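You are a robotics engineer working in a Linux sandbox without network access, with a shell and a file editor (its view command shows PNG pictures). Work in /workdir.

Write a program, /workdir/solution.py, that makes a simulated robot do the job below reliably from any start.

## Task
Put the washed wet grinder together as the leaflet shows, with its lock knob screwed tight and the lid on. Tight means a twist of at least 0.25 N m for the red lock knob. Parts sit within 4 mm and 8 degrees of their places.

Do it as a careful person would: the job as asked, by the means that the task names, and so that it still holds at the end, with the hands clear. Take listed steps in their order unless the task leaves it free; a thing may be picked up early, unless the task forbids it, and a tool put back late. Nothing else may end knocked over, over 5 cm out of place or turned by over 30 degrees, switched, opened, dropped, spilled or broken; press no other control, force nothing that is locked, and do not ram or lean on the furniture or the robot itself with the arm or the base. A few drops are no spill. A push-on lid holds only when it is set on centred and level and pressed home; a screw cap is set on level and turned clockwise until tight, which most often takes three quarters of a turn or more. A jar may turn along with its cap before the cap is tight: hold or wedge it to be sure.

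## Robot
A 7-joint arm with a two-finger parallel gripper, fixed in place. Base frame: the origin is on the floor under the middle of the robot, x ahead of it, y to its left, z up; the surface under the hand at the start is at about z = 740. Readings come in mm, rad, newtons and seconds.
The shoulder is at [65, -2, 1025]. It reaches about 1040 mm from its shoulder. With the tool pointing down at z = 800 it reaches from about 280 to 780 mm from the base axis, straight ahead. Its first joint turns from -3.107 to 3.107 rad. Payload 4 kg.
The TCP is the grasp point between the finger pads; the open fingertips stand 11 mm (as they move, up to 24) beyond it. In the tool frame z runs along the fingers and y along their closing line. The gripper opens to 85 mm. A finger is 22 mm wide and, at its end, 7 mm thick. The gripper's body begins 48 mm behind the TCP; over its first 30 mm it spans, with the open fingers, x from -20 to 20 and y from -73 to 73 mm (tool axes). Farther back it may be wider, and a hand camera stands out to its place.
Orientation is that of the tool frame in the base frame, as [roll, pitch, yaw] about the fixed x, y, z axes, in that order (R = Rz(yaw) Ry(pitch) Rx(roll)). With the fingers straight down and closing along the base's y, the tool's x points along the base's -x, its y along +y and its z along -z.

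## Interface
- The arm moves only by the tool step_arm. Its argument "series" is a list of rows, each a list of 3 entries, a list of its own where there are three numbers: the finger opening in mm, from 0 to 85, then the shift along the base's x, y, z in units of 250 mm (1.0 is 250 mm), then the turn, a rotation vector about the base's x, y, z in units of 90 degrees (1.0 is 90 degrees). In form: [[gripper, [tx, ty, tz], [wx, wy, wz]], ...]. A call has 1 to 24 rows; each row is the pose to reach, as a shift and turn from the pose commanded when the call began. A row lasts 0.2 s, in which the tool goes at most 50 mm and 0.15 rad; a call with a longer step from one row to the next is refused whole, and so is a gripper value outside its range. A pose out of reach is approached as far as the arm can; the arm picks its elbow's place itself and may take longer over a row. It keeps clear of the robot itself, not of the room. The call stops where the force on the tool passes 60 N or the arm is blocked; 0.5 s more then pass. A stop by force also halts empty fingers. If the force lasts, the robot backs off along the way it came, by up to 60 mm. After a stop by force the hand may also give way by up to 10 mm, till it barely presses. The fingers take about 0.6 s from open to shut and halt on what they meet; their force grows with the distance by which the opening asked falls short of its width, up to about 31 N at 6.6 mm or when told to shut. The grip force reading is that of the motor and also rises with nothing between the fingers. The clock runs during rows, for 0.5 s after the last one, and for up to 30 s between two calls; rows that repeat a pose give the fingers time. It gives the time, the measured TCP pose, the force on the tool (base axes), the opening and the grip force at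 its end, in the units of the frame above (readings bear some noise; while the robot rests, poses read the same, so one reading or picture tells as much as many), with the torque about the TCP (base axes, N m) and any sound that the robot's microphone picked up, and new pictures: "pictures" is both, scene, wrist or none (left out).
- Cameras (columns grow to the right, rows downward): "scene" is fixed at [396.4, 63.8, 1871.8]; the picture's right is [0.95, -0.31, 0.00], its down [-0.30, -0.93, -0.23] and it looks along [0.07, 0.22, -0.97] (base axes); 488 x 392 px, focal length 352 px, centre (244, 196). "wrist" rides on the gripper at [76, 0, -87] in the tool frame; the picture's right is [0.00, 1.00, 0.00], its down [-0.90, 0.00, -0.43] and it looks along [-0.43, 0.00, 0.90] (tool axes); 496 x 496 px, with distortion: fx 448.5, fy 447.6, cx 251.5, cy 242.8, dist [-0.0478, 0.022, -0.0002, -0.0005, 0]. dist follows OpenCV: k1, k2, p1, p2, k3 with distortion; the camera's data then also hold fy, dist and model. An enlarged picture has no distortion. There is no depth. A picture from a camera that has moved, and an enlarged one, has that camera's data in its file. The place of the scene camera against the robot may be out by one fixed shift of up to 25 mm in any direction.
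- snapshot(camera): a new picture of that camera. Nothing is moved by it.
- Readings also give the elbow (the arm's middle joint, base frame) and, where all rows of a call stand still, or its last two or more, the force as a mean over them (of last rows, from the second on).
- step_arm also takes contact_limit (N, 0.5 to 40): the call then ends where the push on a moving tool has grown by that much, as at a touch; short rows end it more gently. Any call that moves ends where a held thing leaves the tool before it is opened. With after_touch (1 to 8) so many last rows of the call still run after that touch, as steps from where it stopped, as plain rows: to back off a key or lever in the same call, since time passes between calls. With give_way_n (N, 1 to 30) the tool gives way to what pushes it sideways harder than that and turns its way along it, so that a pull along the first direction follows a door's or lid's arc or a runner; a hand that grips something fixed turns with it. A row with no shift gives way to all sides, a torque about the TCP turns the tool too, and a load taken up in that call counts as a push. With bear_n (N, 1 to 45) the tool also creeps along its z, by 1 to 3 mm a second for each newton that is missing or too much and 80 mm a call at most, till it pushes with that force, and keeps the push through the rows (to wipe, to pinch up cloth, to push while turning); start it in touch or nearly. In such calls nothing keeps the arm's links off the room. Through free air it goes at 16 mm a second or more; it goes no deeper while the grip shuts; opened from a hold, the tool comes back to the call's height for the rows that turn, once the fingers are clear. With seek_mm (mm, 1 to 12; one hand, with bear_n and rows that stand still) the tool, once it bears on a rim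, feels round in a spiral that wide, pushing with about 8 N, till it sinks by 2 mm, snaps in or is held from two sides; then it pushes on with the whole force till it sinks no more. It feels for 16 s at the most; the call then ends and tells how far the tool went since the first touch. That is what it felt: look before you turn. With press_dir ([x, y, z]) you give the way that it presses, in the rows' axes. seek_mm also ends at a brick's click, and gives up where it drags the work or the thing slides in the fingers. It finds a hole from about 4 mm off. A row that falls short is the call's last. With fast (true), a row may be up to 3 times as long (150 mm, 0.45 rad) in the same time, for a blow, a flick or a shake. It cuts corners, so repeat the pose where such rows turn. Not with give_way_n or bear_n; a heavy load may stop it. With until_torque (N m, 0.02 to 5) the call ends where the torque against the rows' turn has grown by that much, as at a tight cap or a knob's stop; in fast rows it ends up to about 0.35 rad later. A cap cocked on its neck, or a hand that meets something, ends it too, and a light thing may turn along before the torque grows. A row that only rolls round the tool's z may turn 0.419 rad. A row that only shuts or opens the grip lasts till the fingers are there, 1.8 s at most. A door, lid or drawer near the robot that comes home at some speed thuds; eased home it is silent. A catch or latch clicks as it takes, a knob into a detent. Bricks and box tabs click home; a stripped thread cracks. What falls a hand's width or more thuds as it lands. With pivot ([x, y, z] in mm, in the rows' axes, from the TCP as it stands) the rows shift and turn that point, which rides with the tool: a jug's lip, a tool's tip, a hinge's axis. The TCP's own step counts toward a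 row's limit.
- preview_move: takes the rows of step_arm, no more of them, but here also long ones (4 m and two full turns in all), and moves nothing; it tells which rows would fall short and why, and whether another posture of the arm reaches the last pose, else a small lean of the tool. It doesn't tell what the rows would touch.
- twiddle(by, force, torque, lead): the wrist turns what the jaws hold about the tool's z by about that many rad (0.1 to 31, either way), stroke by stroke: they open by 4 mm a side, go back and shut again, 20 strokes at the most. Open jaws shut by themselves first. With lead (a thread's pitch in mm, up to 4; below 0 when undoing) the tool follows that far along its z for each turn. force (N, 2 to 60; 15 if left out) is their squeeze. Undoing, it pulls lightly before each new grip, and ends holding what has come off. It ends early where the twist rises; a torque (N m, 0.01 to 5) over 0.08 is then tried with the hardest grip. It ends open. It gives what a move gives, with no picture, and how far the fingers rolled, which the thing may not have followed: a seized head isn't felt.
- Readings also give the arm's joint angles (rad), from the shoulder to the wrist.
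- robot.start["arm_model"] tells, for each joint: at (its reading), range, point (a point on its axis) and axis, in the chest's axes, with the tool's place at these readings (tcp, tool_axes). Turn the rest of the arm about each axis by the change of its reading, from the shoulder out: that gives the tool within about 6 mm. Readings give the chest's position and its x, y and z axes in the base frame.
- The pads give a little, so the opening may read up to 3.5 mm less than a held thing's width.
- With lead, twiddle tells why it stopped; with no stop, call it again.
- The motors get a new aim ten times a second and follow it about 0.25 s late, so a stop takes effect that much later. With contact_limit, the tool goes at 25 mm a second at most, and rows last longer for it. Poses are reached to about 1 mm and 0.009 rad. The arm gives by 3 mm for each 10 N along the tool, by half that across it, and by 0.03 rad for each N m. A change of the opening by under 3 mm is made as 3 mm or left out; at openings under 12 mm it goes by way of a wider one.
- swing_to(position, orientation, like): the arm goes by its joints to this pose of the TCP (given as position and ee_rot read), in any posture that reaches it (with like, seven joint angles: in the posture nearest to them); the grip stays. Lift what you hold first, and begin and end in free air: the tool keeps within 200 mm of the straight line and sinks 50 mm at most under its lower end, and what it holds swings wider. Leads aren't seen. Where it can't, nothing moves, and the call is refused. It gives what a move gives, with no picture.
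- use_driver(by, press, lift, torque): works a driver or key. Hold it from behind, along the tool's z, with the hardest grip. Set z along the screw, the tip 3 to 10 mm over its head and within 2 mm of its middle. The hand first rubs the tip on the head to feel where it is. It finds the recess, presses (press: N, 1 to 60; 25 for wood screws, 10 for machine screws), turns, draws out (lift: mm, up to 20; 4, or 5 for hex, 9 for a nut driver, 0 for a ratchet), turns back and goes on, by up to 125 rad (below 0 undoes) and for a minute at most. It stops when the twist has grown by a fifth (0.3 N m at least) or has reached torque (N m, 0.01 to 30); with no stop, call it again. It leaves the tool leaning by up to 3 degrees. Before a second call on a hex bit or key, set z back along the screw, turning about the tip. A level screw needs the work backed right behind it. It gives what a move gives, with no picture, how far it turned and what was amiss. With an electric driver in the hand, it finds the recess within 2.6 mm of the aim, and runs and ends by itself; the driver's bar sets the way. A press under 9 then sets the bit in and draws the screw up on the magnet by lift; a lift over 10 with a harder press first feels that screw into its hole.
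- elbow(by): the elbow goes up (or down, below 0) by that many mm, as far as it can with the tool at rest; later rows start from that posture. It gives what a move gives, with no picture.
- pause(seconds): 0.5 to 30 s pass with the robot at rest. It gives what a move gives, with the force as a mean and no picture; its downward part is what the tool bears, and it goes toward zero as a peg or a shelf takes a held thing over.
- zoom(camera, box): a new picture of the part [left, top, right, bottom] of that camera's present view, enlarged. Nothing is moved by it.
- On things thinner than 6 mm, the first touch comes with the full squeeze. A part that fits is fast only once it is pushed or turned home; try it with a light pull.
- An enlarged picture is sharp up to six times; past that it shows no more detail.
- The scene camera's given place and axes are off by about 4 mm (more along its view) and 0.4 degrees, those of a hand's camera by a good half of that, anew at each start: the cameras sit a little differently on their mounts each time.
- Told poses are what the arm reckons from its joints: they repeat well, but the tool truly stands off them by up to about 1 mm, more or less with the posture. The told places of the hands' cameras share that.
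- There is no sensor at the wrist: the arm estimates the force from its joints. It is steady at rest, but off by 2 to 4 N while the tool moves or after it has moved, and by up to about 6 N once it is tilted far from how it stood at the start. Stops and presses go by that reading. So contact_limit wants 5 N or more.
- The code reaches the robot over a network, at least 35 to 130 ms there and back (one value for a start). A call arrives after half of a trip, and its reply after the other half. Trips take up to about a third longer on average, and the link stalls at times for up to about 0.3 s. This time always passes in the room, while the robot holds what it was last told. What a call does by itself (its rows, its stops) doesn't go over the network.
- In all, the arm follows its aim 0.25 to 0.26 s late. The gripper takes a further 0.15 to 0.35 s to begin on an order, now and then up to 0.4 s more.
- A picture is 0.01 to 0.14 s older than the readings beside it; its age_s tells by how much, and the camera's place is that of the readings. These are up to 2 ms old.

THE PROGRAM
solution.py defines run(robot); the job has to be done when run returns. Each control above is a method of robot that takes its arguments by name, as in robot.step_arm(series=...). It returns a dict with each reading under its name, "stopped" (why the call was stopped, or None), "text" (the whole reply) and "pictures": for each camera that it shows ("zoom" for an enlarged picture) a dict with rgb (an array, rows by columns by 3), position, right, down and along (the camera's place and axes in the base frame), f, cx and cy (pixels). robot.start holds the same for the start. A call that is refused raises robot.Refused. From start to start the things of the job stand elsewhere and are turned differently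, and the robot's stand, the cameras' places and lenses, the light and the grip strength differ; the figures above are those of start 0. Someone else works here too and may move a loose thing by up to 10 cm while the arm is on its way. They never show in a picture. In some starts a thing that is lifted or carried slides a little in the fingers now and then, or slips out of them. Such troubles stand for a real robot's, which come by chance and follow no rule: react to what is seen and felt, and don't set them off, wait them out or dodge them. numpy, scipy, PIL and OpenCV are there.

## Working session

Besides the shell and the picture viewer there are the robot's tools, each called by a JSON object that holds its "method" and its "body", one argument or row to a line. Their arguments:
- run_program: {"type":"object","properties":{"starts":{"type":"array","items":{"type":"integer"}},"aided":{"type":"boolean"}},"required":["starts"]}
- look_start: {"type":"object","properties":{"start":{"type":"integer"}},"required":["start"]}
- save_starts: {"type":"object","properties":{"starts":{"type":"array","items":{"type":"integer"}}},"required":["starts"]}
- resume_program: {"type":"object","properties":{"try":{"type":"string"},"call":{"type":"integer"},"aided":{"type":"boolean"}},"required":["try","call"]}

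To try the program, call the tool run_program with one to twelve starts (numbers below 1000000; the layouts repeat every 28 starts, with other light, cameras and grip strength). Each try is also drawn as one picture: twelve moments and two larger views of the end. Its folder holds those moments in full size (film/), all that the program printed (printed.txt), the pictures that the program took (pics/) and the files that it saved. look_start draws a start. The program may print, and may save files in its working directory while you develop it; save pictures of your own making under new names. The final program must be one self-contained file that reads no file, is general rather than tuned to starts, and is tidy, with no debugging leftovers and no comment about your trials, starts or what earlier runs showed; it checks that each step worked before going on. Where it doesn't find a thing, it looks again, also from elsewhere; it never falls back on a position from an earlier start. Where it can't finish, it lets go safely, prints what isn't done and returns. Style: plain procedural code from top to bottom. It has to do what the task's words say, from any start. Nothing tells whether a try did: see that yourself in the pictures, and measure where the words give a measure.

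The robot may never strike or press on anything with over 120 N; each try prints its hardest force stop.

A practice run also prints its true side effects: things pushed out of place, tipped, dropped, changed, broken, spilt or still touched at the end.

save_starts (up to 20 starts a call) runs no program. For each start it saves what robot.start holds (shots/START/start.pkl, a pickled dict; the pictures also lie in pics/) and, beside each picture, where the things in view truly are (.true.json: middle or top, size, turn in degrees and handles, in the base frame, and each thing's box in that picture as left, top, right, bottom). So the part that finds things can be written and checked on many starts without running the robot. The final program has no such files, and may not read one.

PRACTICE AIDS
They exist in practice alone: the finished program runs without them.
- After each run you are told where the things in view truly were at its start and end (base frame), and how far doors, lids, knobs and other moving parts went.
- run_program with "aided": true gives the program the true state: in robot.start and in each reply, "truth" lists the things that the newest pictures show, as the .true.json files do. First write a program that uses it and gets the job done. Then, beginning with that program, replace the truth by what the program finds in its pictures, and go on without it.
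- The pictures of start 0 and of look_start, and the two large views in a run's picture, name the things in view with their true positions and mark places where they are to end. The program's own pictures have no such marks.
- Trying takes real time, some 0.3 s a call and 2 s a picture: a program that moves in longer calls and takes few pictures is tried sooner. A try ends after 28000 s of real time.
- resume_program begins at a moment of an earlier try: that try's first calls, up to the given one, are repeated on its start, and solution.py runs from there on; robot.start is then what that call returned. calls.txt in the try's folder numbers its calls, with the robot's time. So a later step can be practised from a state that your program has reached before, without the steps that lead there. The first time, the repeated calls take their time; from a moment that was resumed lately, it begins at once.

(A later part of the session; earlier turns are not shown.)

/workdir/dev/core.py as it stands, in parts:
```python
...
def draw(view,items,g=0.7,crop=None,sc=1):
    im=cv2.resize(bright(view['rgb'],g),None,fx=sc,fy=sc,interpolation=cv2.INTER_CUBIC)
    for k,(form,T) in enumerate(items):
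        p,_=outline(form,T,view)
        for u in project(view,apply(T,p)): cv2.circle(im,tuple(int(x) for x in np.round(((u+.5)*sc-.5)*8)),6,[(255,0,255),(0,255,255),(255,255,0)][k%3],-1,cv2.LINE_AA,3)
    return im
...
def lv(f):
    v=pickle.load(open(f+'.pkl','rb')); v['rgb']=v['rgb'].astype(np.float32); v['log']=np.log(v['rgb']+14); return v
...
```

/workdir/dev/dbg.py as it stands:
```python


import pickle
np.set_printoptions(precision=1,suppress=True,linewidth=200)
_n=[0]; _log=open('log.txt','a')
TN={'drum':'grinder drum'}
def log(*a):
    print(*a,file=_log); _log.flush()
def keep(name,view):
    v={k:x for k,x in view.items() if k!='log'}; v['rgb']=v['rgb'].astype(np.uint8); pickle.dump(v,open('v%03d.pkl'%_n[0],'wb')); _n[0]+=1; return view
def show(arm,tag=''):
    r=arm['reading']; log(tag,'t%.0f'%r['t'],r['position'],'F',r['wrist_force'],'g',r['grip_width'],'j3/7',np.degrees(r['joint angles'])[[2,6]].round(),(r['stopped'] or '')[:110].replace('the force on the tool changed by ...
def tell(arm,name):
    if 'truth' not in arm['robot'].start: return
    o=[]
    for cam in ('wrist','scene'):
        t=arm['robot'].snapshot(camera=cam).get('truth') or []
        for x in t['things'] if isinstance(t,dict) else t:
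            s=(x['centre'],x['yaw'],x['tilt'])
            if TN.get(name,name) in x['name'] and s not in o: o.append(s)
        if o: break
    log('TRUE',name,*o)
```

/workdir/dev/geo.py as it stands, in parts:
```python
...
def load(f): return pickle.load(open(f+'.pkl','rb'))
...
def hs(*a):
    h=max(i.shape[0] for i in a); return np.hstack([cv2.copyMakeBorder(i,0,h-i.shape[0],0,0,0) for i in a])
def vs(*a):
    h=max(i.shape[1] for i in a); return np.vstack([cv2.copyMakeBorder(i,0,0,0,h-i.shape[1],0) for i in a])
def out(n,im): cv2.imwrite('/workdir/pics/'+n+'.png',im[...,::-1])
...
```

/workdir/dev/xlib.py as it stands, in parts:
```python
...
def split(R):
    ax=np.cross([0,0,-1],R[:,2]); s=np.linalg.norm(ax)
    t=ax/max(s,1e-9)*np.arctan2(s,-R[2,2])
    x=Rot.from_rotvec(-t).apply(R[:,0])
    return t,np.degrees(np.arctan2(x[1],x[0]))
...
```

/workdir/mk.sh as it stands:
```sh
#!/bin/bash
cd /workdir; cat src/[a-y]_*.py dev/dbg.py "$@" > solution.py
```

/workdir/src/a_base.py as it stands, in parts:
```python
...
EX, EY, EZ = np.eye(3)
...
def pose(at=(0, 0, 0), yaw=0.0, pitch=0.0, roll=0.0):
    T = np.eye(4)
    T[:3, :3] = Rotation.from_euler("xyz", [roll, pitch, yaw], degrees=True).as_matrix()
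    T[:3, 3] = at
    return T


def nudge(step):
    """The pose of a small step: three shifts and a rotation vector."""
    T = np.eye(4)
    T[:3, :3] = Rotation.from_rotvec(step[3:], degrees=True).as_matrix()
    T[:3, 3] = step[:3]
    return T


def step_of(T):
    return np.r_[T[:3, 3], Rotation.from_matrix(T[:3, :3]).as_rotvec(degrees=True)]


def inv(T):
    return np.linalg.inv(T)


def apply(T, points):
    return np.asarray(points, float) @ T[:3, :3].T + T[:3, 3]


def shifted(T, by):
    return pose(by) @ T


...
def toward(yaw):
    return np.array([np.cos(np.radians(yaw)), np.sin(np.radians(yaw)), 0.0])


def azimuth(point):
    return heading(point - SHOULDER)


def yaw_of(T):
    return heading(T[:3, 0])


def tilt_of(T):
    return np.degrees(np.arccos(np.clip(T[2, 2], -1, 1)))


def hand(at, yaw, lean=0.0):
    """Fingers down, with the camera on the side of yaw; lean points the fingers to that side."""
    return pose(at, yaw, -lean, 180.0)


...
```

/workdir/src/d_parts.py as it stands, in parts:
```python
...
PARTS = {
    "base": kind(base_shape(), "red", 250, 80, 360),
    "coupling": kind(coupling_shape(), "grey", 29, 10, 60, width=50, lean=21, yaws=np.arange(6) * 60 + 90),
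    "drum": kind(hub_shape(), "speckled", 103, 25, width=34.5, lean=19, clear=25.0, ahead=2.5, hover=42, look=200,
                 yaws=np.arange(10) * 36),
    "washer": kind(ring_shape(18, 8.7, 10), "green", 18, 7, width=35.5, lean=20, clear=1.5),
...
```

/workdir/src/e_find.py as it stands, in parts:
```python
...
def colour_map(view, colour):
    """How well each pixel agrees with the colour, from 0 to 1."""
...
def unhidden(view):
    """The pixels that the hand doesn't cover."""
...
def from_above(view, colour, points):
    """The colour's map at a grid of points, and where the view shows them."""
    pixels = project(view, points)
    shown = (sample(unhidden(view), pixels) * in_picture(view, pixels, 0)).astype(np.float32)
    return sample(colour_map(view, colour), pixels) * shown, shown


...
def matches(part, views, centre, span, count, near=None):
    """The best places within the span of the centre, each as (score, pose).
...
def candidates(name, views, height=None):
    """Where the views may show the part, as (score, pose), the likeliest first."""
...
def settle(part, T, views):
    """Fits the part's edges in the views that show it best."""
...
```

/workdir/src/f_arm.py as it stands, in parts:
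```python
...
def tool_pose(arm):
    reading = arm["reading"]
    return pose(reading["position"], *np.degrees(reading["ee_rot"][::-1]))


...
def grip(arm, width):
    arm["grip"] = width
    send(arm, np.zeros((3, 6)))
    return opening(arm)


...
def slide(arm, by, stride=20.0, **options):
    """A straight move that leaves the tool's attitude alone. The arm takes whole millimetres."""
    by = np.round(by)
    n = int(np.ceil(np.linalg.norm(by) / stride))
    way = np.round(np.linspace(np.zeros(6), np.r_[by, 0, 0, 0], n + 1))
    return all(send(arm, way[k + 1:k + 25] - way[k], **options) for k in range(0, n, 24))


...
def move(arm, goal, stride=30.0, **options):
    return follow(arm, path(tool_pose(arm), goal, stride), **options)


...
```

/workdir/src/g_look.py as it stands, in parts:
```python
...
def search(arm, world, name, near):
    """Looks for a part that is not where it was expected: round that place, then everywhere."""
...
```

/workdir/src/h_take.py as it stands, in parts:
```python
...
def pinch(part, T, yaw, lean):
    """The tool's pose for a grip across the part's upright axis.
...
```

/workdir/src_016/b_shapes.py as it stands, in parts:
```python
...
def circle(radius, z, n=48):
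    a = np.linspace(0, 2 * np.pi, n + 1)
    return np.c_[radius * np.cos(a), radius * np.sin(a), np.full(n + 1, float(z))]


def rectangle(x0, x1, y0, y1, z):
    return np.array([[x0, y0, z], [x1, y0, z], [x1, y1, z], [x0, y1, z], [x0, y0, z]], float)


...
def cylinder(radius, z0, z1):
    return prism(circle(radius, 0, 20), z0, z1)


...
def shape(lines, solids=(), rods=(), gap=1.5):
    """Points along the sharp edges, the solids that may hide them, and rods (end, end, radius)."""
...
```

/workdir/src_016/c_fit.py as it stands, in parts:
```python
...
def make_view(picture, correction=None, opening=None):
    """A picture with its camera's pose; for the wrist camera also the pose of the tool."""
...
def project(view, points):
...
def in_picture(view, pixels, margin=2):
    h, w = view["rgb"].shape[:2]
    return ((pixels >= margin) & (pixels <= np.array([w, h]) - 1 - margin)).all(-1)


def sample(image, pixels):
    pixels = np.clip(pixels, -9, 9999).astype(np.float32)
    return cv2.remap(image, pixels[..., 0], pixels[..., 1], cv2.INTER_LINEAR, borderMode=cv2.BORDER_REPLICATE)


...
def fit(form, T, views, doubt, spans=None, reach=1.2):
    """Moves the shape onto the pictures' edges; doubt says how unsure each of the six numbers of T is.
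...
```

View /workdir/pics/a.png

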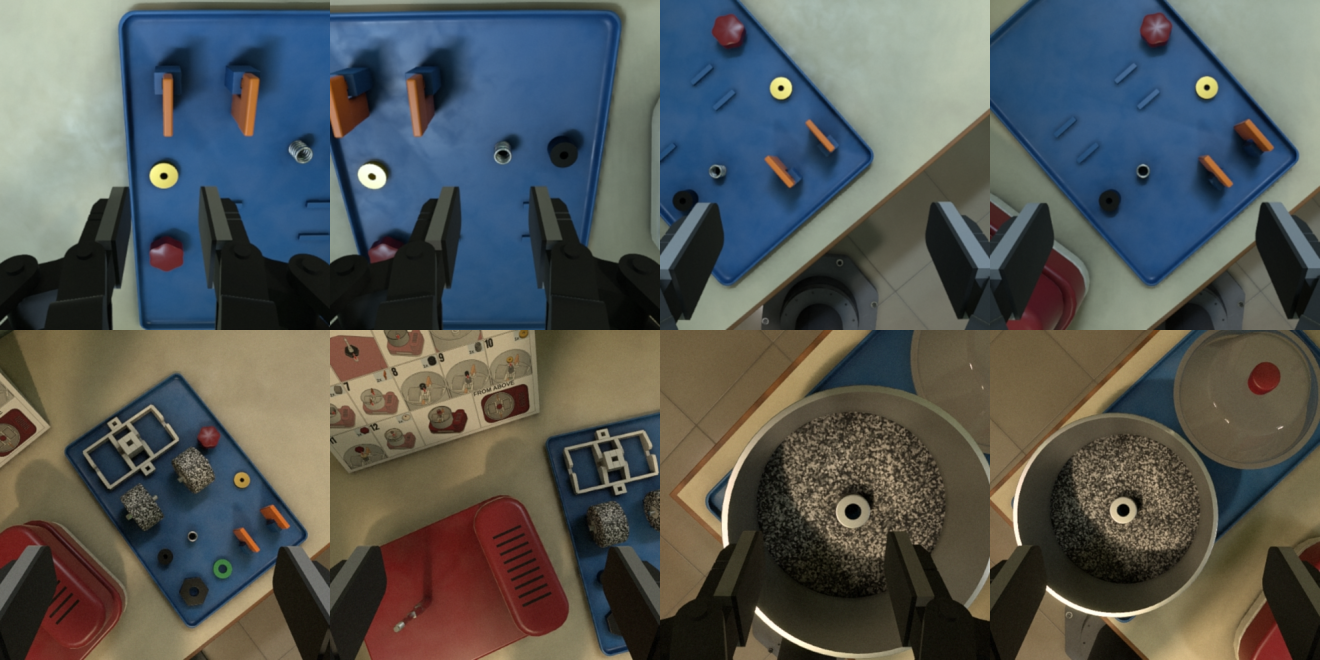

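```bash
cd /workdir/dev && python - <<'E'
from core import *
a=[lv('../runs/021_start104/v%03d'%k) for k in (48,49,50,51)]
P=PARTS['wiper']; Tt=pose((455,-355.3,782),1)
blade = np.array([[(x, 0, z) for x in range(27, 40, 2) for z in range(-35, -23, 2)]])
ims=[]
for V in (a[:2],a[2:]):
    print([(round(s,2),T[:2,3],round(yaw_of(T))) for s,T in candidates('wiper',V)][:3])
    print([(round(s,2),T[:2,3],round(yaw_of(T))) for s,T in matches(P,V,Tt[:3,3],30,1,Tt)])
    for w in (Tt,Tt@pose(34*EX,180)):
        print([from_above(v,'orange',apply(w,blade))[0].mean().round(2) for v in V], round(settle(P,w,V)[1],2))
    for v in V:
        c=project(v,apply(Tt,(17,0,0))).astype(int); x0=np.clip(c[0]-60,0,376); y0=np.clip(c[1]-60,0,376)
        im=draw(v,[(P['form'],Tt)],sc=3)[y0*3:y0*3+360,x0*3:x0*3+360]
        m=cv2.resize((colour_map(v,'orange')*255).astype(np.uint8)[y0:y0+120,x0:x0+120],(360,360))
        ims.append(vs(im,np.dstack([m]*3)))
out('a',cv2.resize(hs(*ims),None,fx=.8,fy=.8))
E
```

```text
[(np.float32(1.75), array([ 456.56, -426.08]), 1), (np.float32(1.62), array([ 456.58, -426.08]), 0), (np.float32(1.43), array([ 454.4, -356.2]), 1)]
[(0.44, array([ 455. , -355.3]), 0)]
[np.float32(0.12), np.float32(0.0)] 0.68
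[np.float32(0.0), np.float32(0.0)] 0.61
[(np.float32(1.78), array([ 457.3 , -427.17]), 1), (np.float32(1.75), array([ 457.29, -427.18]), 1), (np.float32(1.69), array([ 488.35, -356.41]), -179)]
[(0.62, array([ 455.  , -357.35]), 0)]
[np.float32(0.06), np.float32(0.0)] 0.81
[np.float32(0.21), np.float32(0.0)] 0.79
```

View /workdir/pics/a.png

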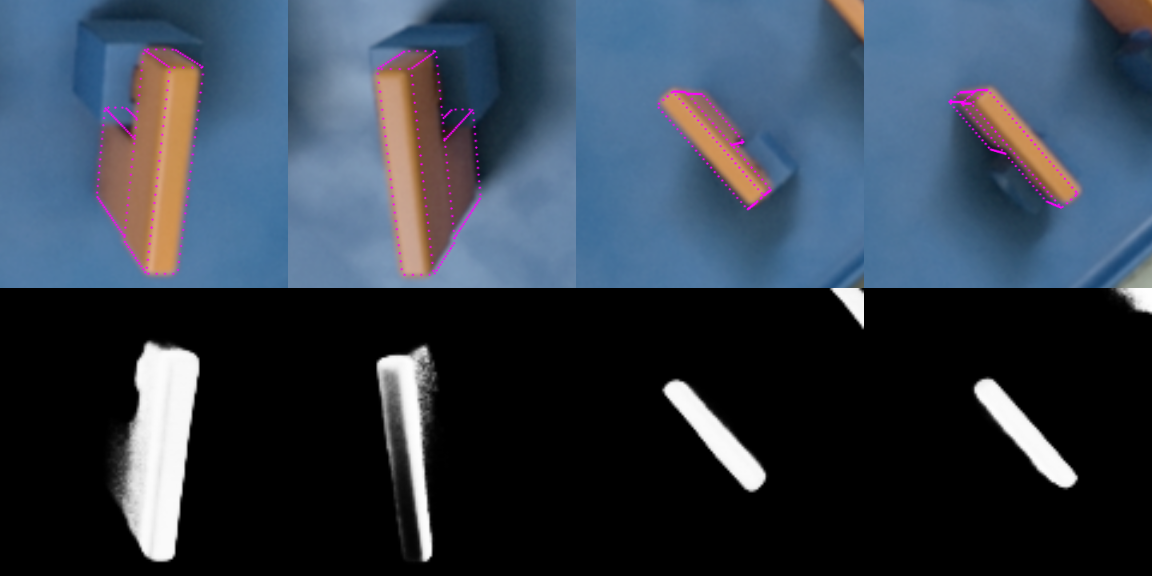

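```bash
cd /workdir/dev && cat > hue.py <<'E'
from core import *
import re
def picks(d):
    L=open(d+'/log.txt').read().split('\n'); o={}; n=None
    for l in L:
        if l.startswith('=='): n=l.split()[1]
        elif l.startswith('  fit') and n:
            p=np.array(re.search(r'\[(.*?)\]',l).group(1).split(),float); y=float(re.search(r'yaw (\S+)',l).group(1))
            o.setdefault(n,[]).append((int(l.split()[1]),pose(p,y))); n=None
    return o
def hue_at(v,P):
    px=project(v,P[None]); ok=(sample(unhidden(v),px)*in_picture(v,px))[0]>.9
    c=np.median(sample(v['log'],px)[0][ok],0); return c[::2]-c[1], np.exp(c[1])-14
RUNS=sorted(glob.glob('/workdir/runs/021_*'))+['/workdir/runs/016_start7','/workdir/runs/016_start9']
if __name__=='__main__':
  for d in RUNS:
    p=picks(d); s=d.split('start')[1].ljust(4)
    f=lambda h: '%5.2f,%5.2f|'%tuple(h[0])
    V=[lv(d+'/v%03d'%k) for k in range(2,8)]
    H=np.vstack([(v['log'][...,::2]-v['log'][...,1:2])[::4,::4].reshape(-1,2) for v in V]); b=H[(H[:,1]-H[:,0])>0.35]
    s+='tray %5.2f,%5.2f|'%tuple(np.median(b,0))
    v=V[0]; pads=np.array([[x,sd*42.6,z] for sd in(-1,1) for x in range(-8,9,2) for z in range(-20,5,2)],float)
    c=np.median(np.vstack([sample(v['log'],project(v,apply(v['tool'],pads))[None])[0] for v in V]),0); s+='pad %5.2f,%5.2f %3.0f|'%(*(c[::2]-c[1]),np.exp(c[1])-14)
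    for n,P in dict(drum=circle(60,25),coupling=circle(17,14.7),washer=circle(13,10),cradle=rectangle(-12,12,-12,12,34),wiper=np.array([[x,0,27.7] for x in range(-5,40,3)]),collar=circle(11,9),knob=circle(14,25)).items():
        if n in p:
            k,T=p[n][0]; s+=n[:2]+' '+f(hue_at(lv(d+'/v%03d'%(k-1)),apply(T,P)))
    print(s)
E
python hue.py
```

```text
1   tray -0.45, 0.32|pad -0.08,-0.10  24|dr -0.05,-0.10|co -0.13,-0.03|wa -0.79,-0.47|cr -0.07,-0.05|wi  0.43,-0.69|co  0.10,-0.86|kn  0.75, 0.05|
104 tray -0.43, 0.32|pad -0.05,-0.05  23|dr -0.02,-0.11|co -0.10,-0.01|wa -0.79,-0.46|cr -0.08,-0.05|wi  0.42,-0.61|co  0.11,-0.76|kn  0.65, 0.06|
105 tray -0.41, 0.25|pad -0.00,-0.14  24|dr -0.01,-0.12|co -0.04,-0.11|
106 tray -0.50, 0.34|pad -0.08,-0.10  21|dr -0.05,-0.07|co -0.12,-0.02|wa -0.89,-0.53|cr -0.09,-0.06|wi  0.43,-0.71|co  0.08,-0.87|kn  0.63, 0.08|
107 tray -0.40, 0.31|pad -0.03,-0.08  31|dr -0.01,-0.06|co -0.07,-0.03|
108 tray -0.46, 0.29|pad -0.09,-0.10  24|dr -0.13,-0.09|co -0.14,-0.05|wa -0.76,-0.52|cr -0.08,-0.09|wi  0.41,-0.59|co  0.08,-0.80|kn  0.65,-0.03|
109 tray -0.48, 0.32|pad -0.09,-0.06  28|dr -0.06,-0.05|co -0.16,-0.04|
11  tray -0.45, 0.31|pad -0.10,-0.03  23|dr -0.05,-0.08|co -0.15,-0.02|wa -0.74,-0.46|cr -0.10,-0.05|wi  0.40,-0.64|co  0.07,-0.80|kn  0.58, 0.02|
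110 tray -0.41, 0.33|pad -0.02,-0.12  25|dr  0.03,-0.08|co -0.06,-0.02|
111 tray -0.33, 0.21|pad  0.06,-0.21  24|co  0.05,-0.15|
17  tray -0.41, 0.29|pad -0.04,-0.08  33|dr -0.06,-0.04|co -0.07,-0.07|wa -0.69,-0.51|cr  0.02,-0.09|wi  0.43,-0.65|co  0.08,-0.76|kn  0.64, 0.02|
2   tray -0.46, 0.28|pad -0.05,-0.16  27|dr -0.04,-0.13|co -0.09,-0.06|wa -0.69,-0.51|cr -0.06,-0.11|wi  0.44,-0.61|co  0.11,-0.81|kn  0.65, 0.00|
7   tray -0.48, 0.29|pad -0.07,-0.12  20|dr -0.06,-0.10|co -0.12,-0.08|wa -0.80,-0.54|cr -0.08,-0.10|wi  0.45,-0.82|co  0.10,-0.88|kn  0.62, 0.02|
9   tray -0.39, 0.30|pad -0.03,-0.15  21|dr -0.03,-0.06|co -0.08,-0.04|wa -0.68,-0.47|cr -0.03,-0.06|wi  0.49,-0.73|co  0.13,-0.76|kn  0.70, 0.04|
```

```bash
cd /workdir && grep -n -E " (9[5-9]|10[0-8])\.[0-9] s" runs/021_start107/calls.txt | cut -d: -f2 | tr '\n' ';'; cat > dev/r6.py <<'E'
def run(robot):
    arm=dict(robot=robot,reading=robot.start,grip=50,load=None)
    def truth():
        t=robot.snapshot(camera='wrist')['truth']; t=t['things'] if isinstance(t,dict) else t
        return [x for x in t if 'grinder drum' in x['name']][0]
    for lean,ahead,dy,clear in ((19,2.5,0,25),(0,0,0,26),(19,-4,0,25),(19,2.5,18,25),(10,0,0,26),(19,8,0,25)):
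        d=truth(); T=pose(np.r_[d['centre'][:2],744],d['yaw'])
        yaw=d['yaw']+36*round((azimuth(T[:3,3])-d['yaw'])/36)+dy
        g=pinch(dict(PARTS['drum'],ahead=ahead,clear=clear),T,yaw,lean)
        move(arm,shifted(g,40*EZ),10); ok=slide(arm,g[:3,3]-tool_pose(arm)[:3,3],3,contact_limit=8)
        grip(arm,0); r=arm['reading']; z0=r['position'][2]
        s='lean %d ahead %.1f dy %d ok %s z %.1f w %.1f ff %.1f F %.1f:'%(lean,ahead,dy,ok,z0,r['grip_width'],r['finger_force'],r['wrist_force'][2])
        for k in range(9):
            slide(arm,2*EZ,1); r=arm['reading']; s+=' %.1f/%.0f/%.1f'%(r['position'][2]-z0,r['wrist_force'][2],r['grip_width'])
        log(s,truth()['centre'][2])
        if r['grip_width']>30: slide(arm,-18*EZ,2,contact_limit=16)
        grip(arm,50); slide(arm,(840-tool_pose(arm)[2,3])*EZ,10)
E
./mk.sh dev/r6.py
```

```text
47 100.3 s step_arm;48 100.3 s zoom;49 101.1 s step_arm;50 103.2 s step_arm;51 104.4 s step_arm;52 105.9 s step_arm;53 107.4 s step_arm;54 107.4 s snapshot;55 108.8 s step_arm;
```

{"method": "resume_program", "body": {
  "try": "021_start107",
  "call": 49,
  "aided": true
}}

```text
start 107: the program ran to its end; ended at 221 s after 100 calls; force stops 0; side effects: none; picture: runs/022_start107/film.png
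truly, at the start (base frame, mm): grinder base middle [377.0, 447.0, 859.0], turned -53.0 degrees; black drive coupling middle [495.0, 120.0, 751.0], turned -45.0 degrees; grinder drum middle [69.0, 657.0, 806.0], turned -50.0 degrees; green washer middle [544.0, 71.0, 749.0], turned -45.0 degrees; roller cradle middle [760.0, 286.0, 761.0], turned -45.0 degrees; black sleeve middle [552.0, 184.0, 754.0], turned -45.0 degrees; coil spring middle [598.0, 138.0, 755.0], turned -45.0 degrees; brass collar middle [725.0, 53.0, 748.0], turned -45.0 degrees; clear drum lid middle [256.0, 814.0, 783.0], turned -50.0 degrees; roller stone middle [637.0, 241.0, 784.0], turned -45.0 degrees; orange wiper middle [605.0, 40.0, 777.0], turned -45.0 degrees; roller stone middle [722.0, 156.0, 784.0], turned -45.0 degrees; orange wiper middle [655.0, -10.0, 777.0], turned -45.0 degrees; red lock knob middle [801.0, 132.0, 756.0], turned -45.0 degrees; blue tray middle [682.0, 166.0, 762.0], turned -45.0 degrees
truly, at the end (base frame, mm): grinder base middle [377.0, 447.0, 859.0], turned -53.0 degrees; black drive coupling middle [348.0, 485.0, 833.0], turned -49.0 degrees; grinder drum middle [67.0, 660.0, 806.0], turned -50.0 degrees; green washer middle [544.0, 71.0, 749.0], turned -45.0 degrees; roller cradle middle [760.0, 286.0, 761.0], turned -45.0 degrees; black sleeve middle [552.0, 184.0, 754.0], turned -45.0 degrees; coil spring middle [598.0, 138.0, 755.0], turned -45.0 degrees; brass collar middle [725.0, 53.0, 748.0], turned -45.0 degrees; clear drum lid middle [256.0, 814.0, 783.0], turned -50.0 degrees; roller stone middle [637.0, 241.0, 784.0], turned -45.0 degrees; orange wiper middle [605.0, 40.0, 777.0], turned -45.0 degrees; roller stone middle [722.0,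 156.0, 784.0], turned -45.0 degrees; orange wiper middle [655.0, -10.0, 777.0], turned -45.0 degrees; red lock knob middle [801.0, 132.0, 756.0], turned -45.0 degrees; blue tray middle [162.0, 736.0, 746.0], turned -50.0 degrees
```

```bash
cd /workdir && cat runs/022_start107/log.txt
```

```text
lean 19 ahead 2.5 dy 0 ok True z 796.4 w 34.0 ff 28.7 F 2.4: 0.0/0/34.0 0.0/-3/34.0 0.1/-5/34.0 0.1/-7/34.0 0.8/-14/34.0 2.5/-15/34.0 3.9/-15/34.0 6.1/-16/34.0 8.4/-16/34.0 806.0
lean 0 ahead 0.0 dy 0 ok True z 794.0 w 34.0 ff 28.9 F 1.9: 0.0/-1/34.0 0.0/-3/34.0 -0.1/-5/34.0 0.0/-11/34.0 0.2/-14/34.0 0.3/-14/34.0 0.6/-13/34.0 1.2/-14/34.0 1.3/-13/34.0 806.0
lean 19 ahead -4.0 dy 0 ok True z 796.3 w 34.0 ff 29.2 F 5.3: 0.0/2/34.0 0.0/-2/34.0 0.0/-7/34.0 0.0/-12/34.0 0.1/-14/34.0 1.7/-15/34.0 3.9/-17/34.0 5.6/-16/34.0 8.3/-16/34.0 806.0
STOP t179 [72.5, 651.5, 815.3] F [-0.6, 0.8, 1.2] g 25.7 j3/7 [-50.  -7.] stopped in row 2: the held thing left the tool; the commanded pose is now the measured one  
lean 19 ahead 2.5 dy 18 ok True z 796.2 w 35.9 ff 28.7 F 6.7: 0.0/4/35.9 0.0/1/35.9 0.0/-3/35.9 0.1/-6/35.9 0.3/-10/35.9 2.1/-14/35.9 4.6/-14/35.9 6.4/-15/35.9 19.1/1/25.7 806.0
STOP t197 [68.8, 656.6, 815.6] F [0.5, -1.3, 3.3] g 11.1 j3/7 [-43. -21.] stopped in row 1: the held thing left the tool; the commanded pose is now the measured one  
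lean 10 ahead 0.0 dy 0 ok True z 795.5 w 34.3 ff 28.6 F 2.1: 0.0/-2/34.0 0.0/-7/34.0 0.1/-12/34.0 0.2/-14/34.0 1.0/-14/34.0 3.2/-16/34.0 5.2/-16/34.0 27.8/3/23.5 20.1/3/11.1 806.0
lean 19 ahead 8.0 dy 0 ok True z 796.3 w 34.0 ff 29.4 F 3.8: 0.0/1/34.0 0.1/-2/34.0 0.1/-4/34.0 0.2/-7/34.0 0.2/-13/34.0 2.6/-15/34.0 4.8/-16/34.0 6.3/-16/34.0 7.8/-15/34.0 806.0
```

```bash
cd /workdir && cat > dev/r7.py <<'E'
def run(robot):
    arm=dict(robot=robot,reading=robot.start,grip=30,load=None)
    def truth():
        t=robot.snapshot(camera='scene')['truth']; t=t['things'] if isinstance(t,dict) else t
        return ([x for x in t if 'grinder drum' in x['name']] or [dict(centre=[0,0,0],tilt=-1)])[0]
    arm['grip']=50; slide(arm,130*EZ); arm['grip']=30
    for depth in (8,36):
        d=truth(); c=np.r_[d['centre'][:2],869]; a=azimuth(c)-60
        g=hand(c-105*toward(a)-depth*EZ,a+90)
        move(arm,shifted(g,(depth+50)*EZ),20); ok=slide(arm,g[:3,3]-tool_pose(arm)[:3,3],3,contact_limit=8)
        grip(arm,0); r=arm['reading']; z0=r['position'][2]
        log('depth',depth,ok,'z %.1f w %.1f ff %.1f'%(z0,r['grip_width'],r['finger_force']),r['wrist_force'],d['centre'])
        for k in range(8):
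            slide(arm,9*EZ,2); r=arm['reading']; d=truth()
            log('  %.1f w %.1f ff %.1f'%(r['position'][2]-z0,r['grip_width'],r['finger_force']),r['wrist_force'],r['moment'],'tilt %.1f'%tilt_of(tool_pose(arm)@pose(roll=180)),d['centre'],d['tilt'],(r['stopped'] or '')[:50])
            if r['stopped']: break
        robot.snapshot(camera='wrist')
        slide(arm,(z0-tool_pose(arm)[2,3])*EZ,3,contact_limit=25)
        grip(arm,30); slide(arm,90*EZ,10)
E
./mk.sh dev/r7.py
```

```text
(no output)
```

{"method": "resume_program", "body": {
  "try": "021_start107",
  "call": 49,
  "aided": true
}}

```text
start 107: the program ran to its end; ended at 173 s after 51 calls; force stops 0; side effects: none; picture: runs/023_start107/film.png
truly, at the start (base frame, mm): grinder base middle [377.0, 447.0, 859.0], turned -53.0 degrees; black drive coupling middle [495.0, 120.0, 751.0], turned -45.0 degrees; grinder drum middle [69.0, 657.0, 806.0], turned -50.0 degrees; green washer middle [544.0, 71.0, 749.0], turned -45.0 degrees; roller cradle middle [760.0, 286.0, 761.0], turned -45.0 degrees; black sleeve middle [552.0, 184.0, 754.0], turned -45.0 degrees; coil spring middle [598.0, 138.0, 755.0], turned -45.0 degrees; brass collar middle [725.0, 53.0, 748.0], turned -45.0 degrees; clear drum lid middle [256.0, 814.0, 783.0], turned -50.0 degrees; roller stone middle [637.0, 241.0, 784.0], turned -45.0 degrees; orange wiper middle [605.0, 40.0, 777.0], turned -45.0 degrees; roller stone middle [722.0, 156.0, 784.0], turned -45.0 degrees; orange wiper middle [655.0, -10.0, 777.0], turned -45.0 degrees; red lock knob middle [801.0, 132.0, 756.0], turned -45.0 degrees; blue tray middle [682.0, 166.0, 762.0], turned -45.0 degrees
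truly, at the end (base frame, mm): grinder base middle [377.0, 447.0, 859.0], turned -53.0 degrees; black drive coupling middle [348.0, 485.0, 833.0], turned -49.0 degrees; grinder drum middle [70.0, 661.0, 806.0], turned -48.0 degrees; green washer middle [544.0, 71.0, 749.0], turned -45.0 degrees; roller cradle middle [760.0, 286.0, 761.0], turned -45.0 degrees; black sleeve middle [552.0, 184.0, 754.0], turned -45.0 degrees; coil spring middle [598.0, 138.0, 755.0], turned -45.0 degrees; brass collar middle [725.0, 53.0, 748.0], turned -45.0 degrees; clear drum lid middle [256.0, 814.0, 783.0], turned -50.0 degrees; roller stone middle [637.0, 241.0, 784.0], turned -45.0 degrees; orange wiper middle [605.0, 40.0, 777.0], turned -45.0 degrees; roller stone middle [722.0, 156.0, 784.0], turned -45.0 degrees; orange wiper middle [655.0, -10.0, 777.0], turned -45.0 degrees; red lock knob middle [801.0, 132.0, 756.0], turned -45.0 degrees; blue tray middle [162.0, 736.0, 746.0], turned -50.0 degrees
```

```bash
cd /workdir && cat runs/023_start107/log.txt; ls runs/023_start107/pics | grep wrist | head
```

```text
depth 8 True z 860.0 w 4.3 ff 26.4 [-0.5, -0.2, 0.9] [69.0, 657.0, 806.0]
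  5.7 w 4.3 ff 26.7 [2.4, 0.4, -11.9] [-0.43, 0.67, -0.07] tilt 0.8 [69.0, 657.0, 809.0] 1 
  12.5 w 5.1 ff 28.0 [2.9, 1.5, -13.4] [-0.47, 1.0, -0.08] tilt 1.4 [66.0, 656.0, 813.0] 3 
  20.7 w 6.5 ff 28.7 [1.9, 0.5, -13.2] [-0.39, 0.94, -0.16] tilt 1.5 [65.0, 655.0, 817.0] 6 
  35.9 w 9.2 ff 29.4 [1.6, 1.2, -13.3] [-0.65, 0.82, -0.07] tilt 0.6 [61.0, 653.0, 824.0] 10 
  44.7 w 10.8 ff 28.1 [1.0, 1.2, -14.7] [-0.54, 0.81, -0.05] tilt 0.2 [59.0, 651.0, 828.0] 13 
  53.7 w 11.9 ff 28.4 [0.3, 1.1, -15.1] [-0.46, 0.75, -0.14] tilt 0.2 [56.0, 650.0, 833.0] 15 
  63.4 w 11.6 ff 28.6 [0.2, -0.3, -13.9] [-0.32, 0.54, -0.09] tilt 0.2 [54.0, 649.0, 835.0] 17 
  72.6 w 10.5 ff 28.9 [1.4, 1.6, -12.6] [-0.4, 0.66, -0.13] tilt 0.4 [51.0, 647.0, 837.0] 18 
depth 36 True z 833.5 w 4.3 ff 26.8 [0.3, 0.0, 1.6] [70.0, 659.0, 806.0]
  4.1 w 4.3 ff 26.8 [2.2, -0.2, -12.2] [-0.07, 0.24, -0.13] tilt 0.5 [72.0, 660.0, 809.0] 1 
  12.3 w 5.1 ff 27.7 [1.6, 2.3, -15.3] [-0.8, 0.81, 0.01] tilt 1.6 [69.0, 658.0, 813.0] 4 
  23.5 w 8.1 ff 27.3 [-0.5, 1.3, -14.8] [-0.75, 1.15, 0.07] tilt 1.4 [68.0, 657.0, 818.0] 6 
  32.2 w 10.5 ff 26.5 [0.8, 0.9, -13.2] [-0.91, 1.3, -0.12] tilt 1.5 [67.0, 655.0, 822.0] 9 
  41.4 w 14.3 ff 25.1 [1.0, 0.6, -17.1] [-0.69, 1.27, -0.03] tilt 0.4 [65.0, 654.0, 827.0] 11 
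  53.6 w 16.7 ff 24.4 [0.7, -1.2, -15.1] [-0.44, 1.28, -0.03] tilt 0.1 [63.0, 654.0, 831.0] 14 
  62.4 w 16.5 ff 25.0 [0.7, 1.1, -16.7] [-0.75, 1.0, -0.03] tilt 0.3 [61.0, 654.0, 833.0] 15 
  71.8 w 18.4 ff 24.3 [2.2, 0.8, -16.6] [-0.7, 1.36, -0.02] tilt 0.3 [58.0, 652.0, 837.0] 18 
086_wrist.json
086_wrist.png
114_wrist.json
114_wrist.png
```

```bash
cd /workdir && cat > dev/r7.py <<'E'
def run(robot):
    arm=dict(robot=robot,reading=robot.start,grip=30,load=None)
    def truth():
        t=robot.snapshot(camera='scene')['truth']; t=t['things'] if isinstance(t,dict) else t
        return ([x for x in t if 'grinder drum' in x['name']] or [dict(centre=[0,0,0],tilt=-1)])[0]
    arm['grip']=50; slide(arm,130*EZ)
    for phi,depth in ((10,46),(18,47),(28,48)):
        arm['grip']=60
        d=truth(); c=np.r_[d['centre'][:2],869]; a=azimuth(c)-60
        g=pose(c-105*toward(a)-depth*EZ,a,-phi)@hand((0,0,0),90)
        move(arm,shifted(g,(depth+50)*EZ),20); ok=slide(arm,g[:3,3]-tool_pose(arm)[:3,3],3,contact_limit=8)
        grip(arm,0); r=arm['reading']; z0=r['position'][2]
        log('phi',phi,'depth',depth,ok,'z %.1f w %.1f ff %.1f'%(z0,r['grip_width'],r['finger_force']),r['wrist_force'],r['moment'],d['centre'],tool_pose(arm)[:3,2]@toward(a))
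        for k in range(6):
            slide(arm,8*EZ,2); r=arm['reading']; d=truth()
            log('  %.1f w %.1f ff %.1f'%(r['position'][2]-z0,r['grip_width'],r['finger_force']),r['wrist_force'],r['moment'],'tilt %.1f'%tilt_of(tool_pose(arm)@pose(roll=180)),d['centre'],d['tilt'],(r['stopped'] or '')[:50])
            if r['stopped']: break
        robot.snapshot(camera='wrist')
        slide(arm,(z0-tool_pose(arm)[2,3])*EZ,3,contact_limit=25)
        grip(arm,60); slide(arm,90*EZ,10)
E
./mk.sh dev/r7.py
```

```text
(no output)
```

{"method": "resume_program", "body": {
  "try": "021_start107",
  "call": 49,
  "aided": true
}}

```text
start 107: the program ran to its end; ended at 192 s after 64 calls; force stops 0; side effects: none; picture: runs/024_start107/film.png
truly, at the start (base frame, mm): grinder base middle [377.0, 447.0, 859.0], turned -53.0 degrees; black drive coupling middle [495.0, 120.0, 751.0], turned -45.0 degrees; grinder drum middle [69.0, 657.0, 806.0], turned -50.0 degrees; green washer middle [544.0, 71.0, 749.0], turned -45.0 degrees; roller cradle middle [760.0, 286.0, 761.0], turned -45.0 degrees; black sleeve middle [552.0, 184.0, 754.0], turned -45.0 degrees; coil spring middle [598.0, 138.0, 755.0], turned -45.0 degrees; brass collar middle [725.0, 53.0, 748.0], turned -45.0 degrees; clear drum lid middle [256.0, 814.0, 783.0], turned -50.0 degrees; roller stone middle [637.0, 241.0, 784.0], turned -45.0 degrees; orange wiper middle [605.0, 40.0, 777.0], turned -45.0 degrees; roller stone middle [722.0, 156.0, 784.0], turned -45.0 degrees; orange wiper middle [655.0, -10.0, 777.0], turned -45.0 degrees; red lock knob middle [801.0, 132.0, 756.0], turned -45.0 degrees; blue tray middle [682.0, 166.0, 762.0], turned -45.0 degrees
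truly, at the end (base frame, mm): grinder base middle [377.0, 447.0, 859.0], turned -53.0 degrees; black drive coupling middle [348.0, 485.0, 833.0], turned -49.0 degrees; grinder drum middle [72.0, 671.0, 806.0], turned -43.0 degrees; green washer middle [544.0, 71.0, 749.0], turned -45.0 degrees; roller cradle middle [760.0, 286.0, 761.0], turned -45.0 degrees; black sleeve middle [552.0, 184.0, 754.0], turned -45.0 degrees; coil spring middle [598.0, 138.0, 755.0], turned -45.0 degrees; brass collar middle [725.0, 53.0, 748.0], turned -45.0 degrees; clear drum lid middle [256.0, 814.0, 783.0], turned -50.0 degrees; roller stone middle [637.0, 241.0, 784.0], turned -45.0 degrees; orange wiper middle [605.0, 40.0, 777.0], turned -45.0 degrees; roller stone middle [722.0, 156.0, 784.0], turned -45.0 degrees; orange wiper middle [655.0, -10.0, 777.0], turned -45.0 degrees; red lock knob middle [801.0, 132.0, 756.0], turned -45.0 degrees; blue tray middle [162.0, 736.0, 746.0], turned -50.0 degrees
```

```bash
cd /workdir && cat runs/024_start107/log.txt
```

```text
phi 10 depth 46 True z 823.8 w 12.7 ff 26.0 [0.5, 3.3, 0.8] [-1.15, 1.34, -0.03] [69.0, 657.0, 806.0] 0.12526222287484481
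  0.0 w 12.4 ff 25.9 [-0.3, 0.6, -15.3] [-0.89, 1.6, -0.05] tilt 6.9 [69.0, 656.0, 807.0] 0 
  7.2 w 12.4 ff 26.0 [-0.9, -0.3, -17.9] [-0.84, 1.44, -0.05] tilt 6.8 [69.0, 655.0, 814.0] 0 
  23.6 w 12.7 ff 25.5 [-0.1, 0.5, -18.0] [-1.04, 1.52, -0.21] tilt 9.7 [69.0, 657.0, 835.0] 3 
  31.5 w 12.7 ff 25.0 [-0.1, -0.2, -16.8] [-0.95, 1.63, 0.0] tilt 9.7 [69.0, 658.0, 843.0] 3 
  39.1 w 12.7 ff 25.9 [0.0, -0.1, -18.0] [-0.94, 1.59, -0.15] tilt 9.7 [69.0, 658.0, 851.0] 3 
  47.8 w 12.7 ff 26.0 [0.1, 0.5, -17.3] [-1.02, 1.61, -0.07] tilt 9.7 [69.0, 658.0, 859.0] 3 
phi 18 depth 47 True z 823.0 w 25.9 ff 21.6 [2.5, 1.7, 3.2] [-0.76, 1.47, 0.1] [70.0, 660.0, 806.0] 0.26247611925023107
  1.2 w 24.8 ff 21.8 [-0.3, 1.1, -12.8] [-0.9, 1.36, -0.06] tilt 15.0 [69.0, 659.0, 806.0] 0 
  8.7 w 20.8 ff 22.8 [-0.1, 0.7, -13.8] [-0.78, 1.21, 0.05] tilt 15.4 [71.0, 660.0, 806.0] 0 
  16.9 w 17.6 ff 24.4 [-1.3, -0.1, -13.2] [-0.64, 0.87, -0.22] tilt 15.9 [72.0, 660.0, 807.0] 0 
  23.7 w 17.6 ff 24.4 [1.6, 0.7, -14.0] [-0.67, 1.0, -0.19] tilt 15.9 [73.0, 661.0, 809.0] 1 
  36.1 w 20.8 ff 24.2 [0.6, 0.0, -13.3] [-0.71, 1.28, -0.1] tilt 16.8 [69.0, 661.0, 815.0] 4 
  47.5 w 23.2 ff 25.1 [0.2, 0.8, -14.4] [-0.87, 1.14, -0.09] tilt 17.5 [68.0, 661.0, 820.0] 7 
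phi 28 depth 48 True z 825.2 w 38.3 ff 17.9 [0.7, -0.5, 8.1] [-0.54, 1.01, -0.09] [73.0, 665.0, 806.0] 0.4399982484255008
  4.0 w 35.1 ff 11.0 [-0.9, -0.2, -1.3] [-0.32, 0.93, -0.26] tilt 26.7 [73.0, 665.0, 806.0] 0 
  10.8 w 28.4 ff 21.4 [-2.1, -1.4, -4.3] [-0.65, 0.89, -0.39] tilt 26.2 [74.0, 667.0, 806.0] 0 
  14.8 w 25.1 ff 22.2 [0.7, -0.9, -12.5] [-0.64, 1.12, -0.42] tilt 26.1 [75.0, 670.0, 806.0] 0 
  24.3 w 25.7 ff 25.2 [1.0, -0.8, -15.6] [-0.91, 1.42, -0.1] tilt 27.2 [71.0, 670.0, 810.0] 2 
  32.0 w 26.7 ff 26.1 [-1.8, 1.2, -17.2] [-1.12, 1.18, -0.21] tilt 27.3 [69.0, 669.0, 813.0] 4 
  44.4 w 27.5 ff 28.8 [-0.7, 0.6, -16.9] [-0.84, 1.24, -0.11] tilt 27.9 [68.0, 669.0, 818.0] 6 
```

```bash
cd /workdir && ls runs/024_start107/pics | grep wrist; python - <<'E'
import cv2,glob
f=sorted(glob.glob('/workdir/runs/024_start107/pics/*wrist.png'))
s=sorted(glob.glob('/workdir/runs/024_start107/pics/*scene.png'))
a=cv2.imread(f[0]); b=cv2.resize(cv2.imread(s[6]),(617,496))
cv2.imwrite('/workdir/pics/a.png',cv2.hconcat([a,b]))
E
```

```text
083_wrist.json
083_wrist.png
106_wrist.json
106_wrist.png
129_wrist.json
129_wrist.png
```

View /workdir/pics/a.png

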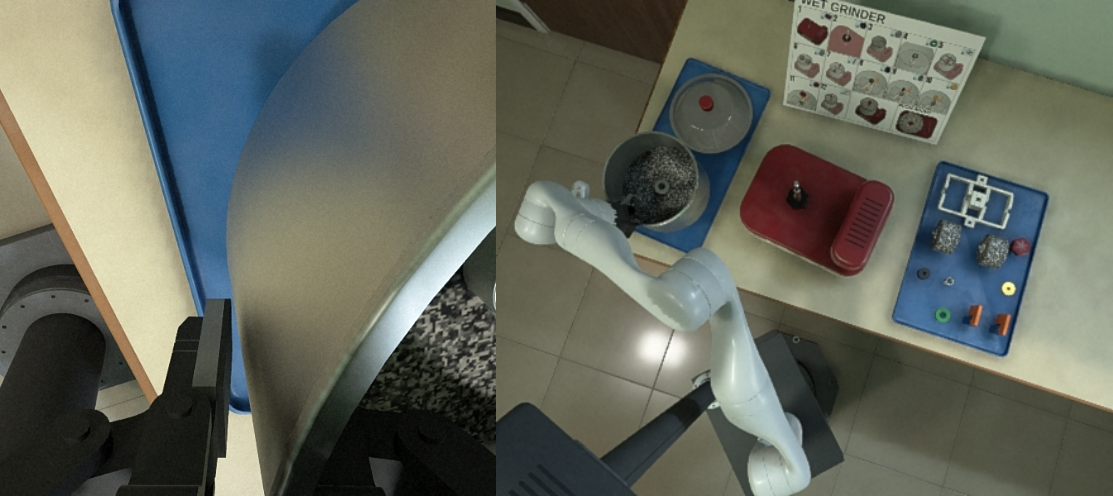

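```bash
cd /workdir/dev && head -1 ../runs/021_start107/log.txt; cat > t10.py <<'E'
from core import *
import json
p=json.load(open('../runs/024_start107/pics/083_wrist.json')); p['rgb']=cv2.imread('../runs/024_start107/pics/083_wrist.png')[...,::-1]
import re
c=np.array(re.search(r'\[(.*?)\]',open('../runs/021_start107/log.txt').readline()).group(1).split(),float)
v=make_view(p,nudge(c),12.7); print(v['tool'])
a=89.4-60
T=pose((69,658,859),a)@pose(pitch=-2.8)@pose((0,0,-62.5))
def form(r0,z0,r1,z1,r2,z2): return shape([circle(r0,z0,180),circle(r1,z1,180),circle(r2,z2,180)],[cylinder(106.5,1,123)],[(5*EZ,120*EZ,107.)],2)
F=form(107,0.5,103.3,125,107,124.5)
T2,sh=fit(F,T,[v],[3,3,1,2,2,0],[3,3,0,2,2,0]); print(sh,step_of(inv(T)@T2))
out('a',hs(draw(v,[(F,T)],sc=1.3),draw(v,[(F,T2)],sc=1.3)))
E
python t10.py
```

```text
calibrate [ 1.2 -4.3  1.5 -0.  -0.1 -0. ] 0.9388229
[[ -0.49   0.86   0.15 -23.44]
 [  0.87   0.49   0.08 605.45]
 [ -0.     0.17  -0.99 871.35]
 [  0.     0.     0.     1.  ]]
0.79433835 [ 0.96 -0.29  0.21  0.01  0.64  0.  ]
```

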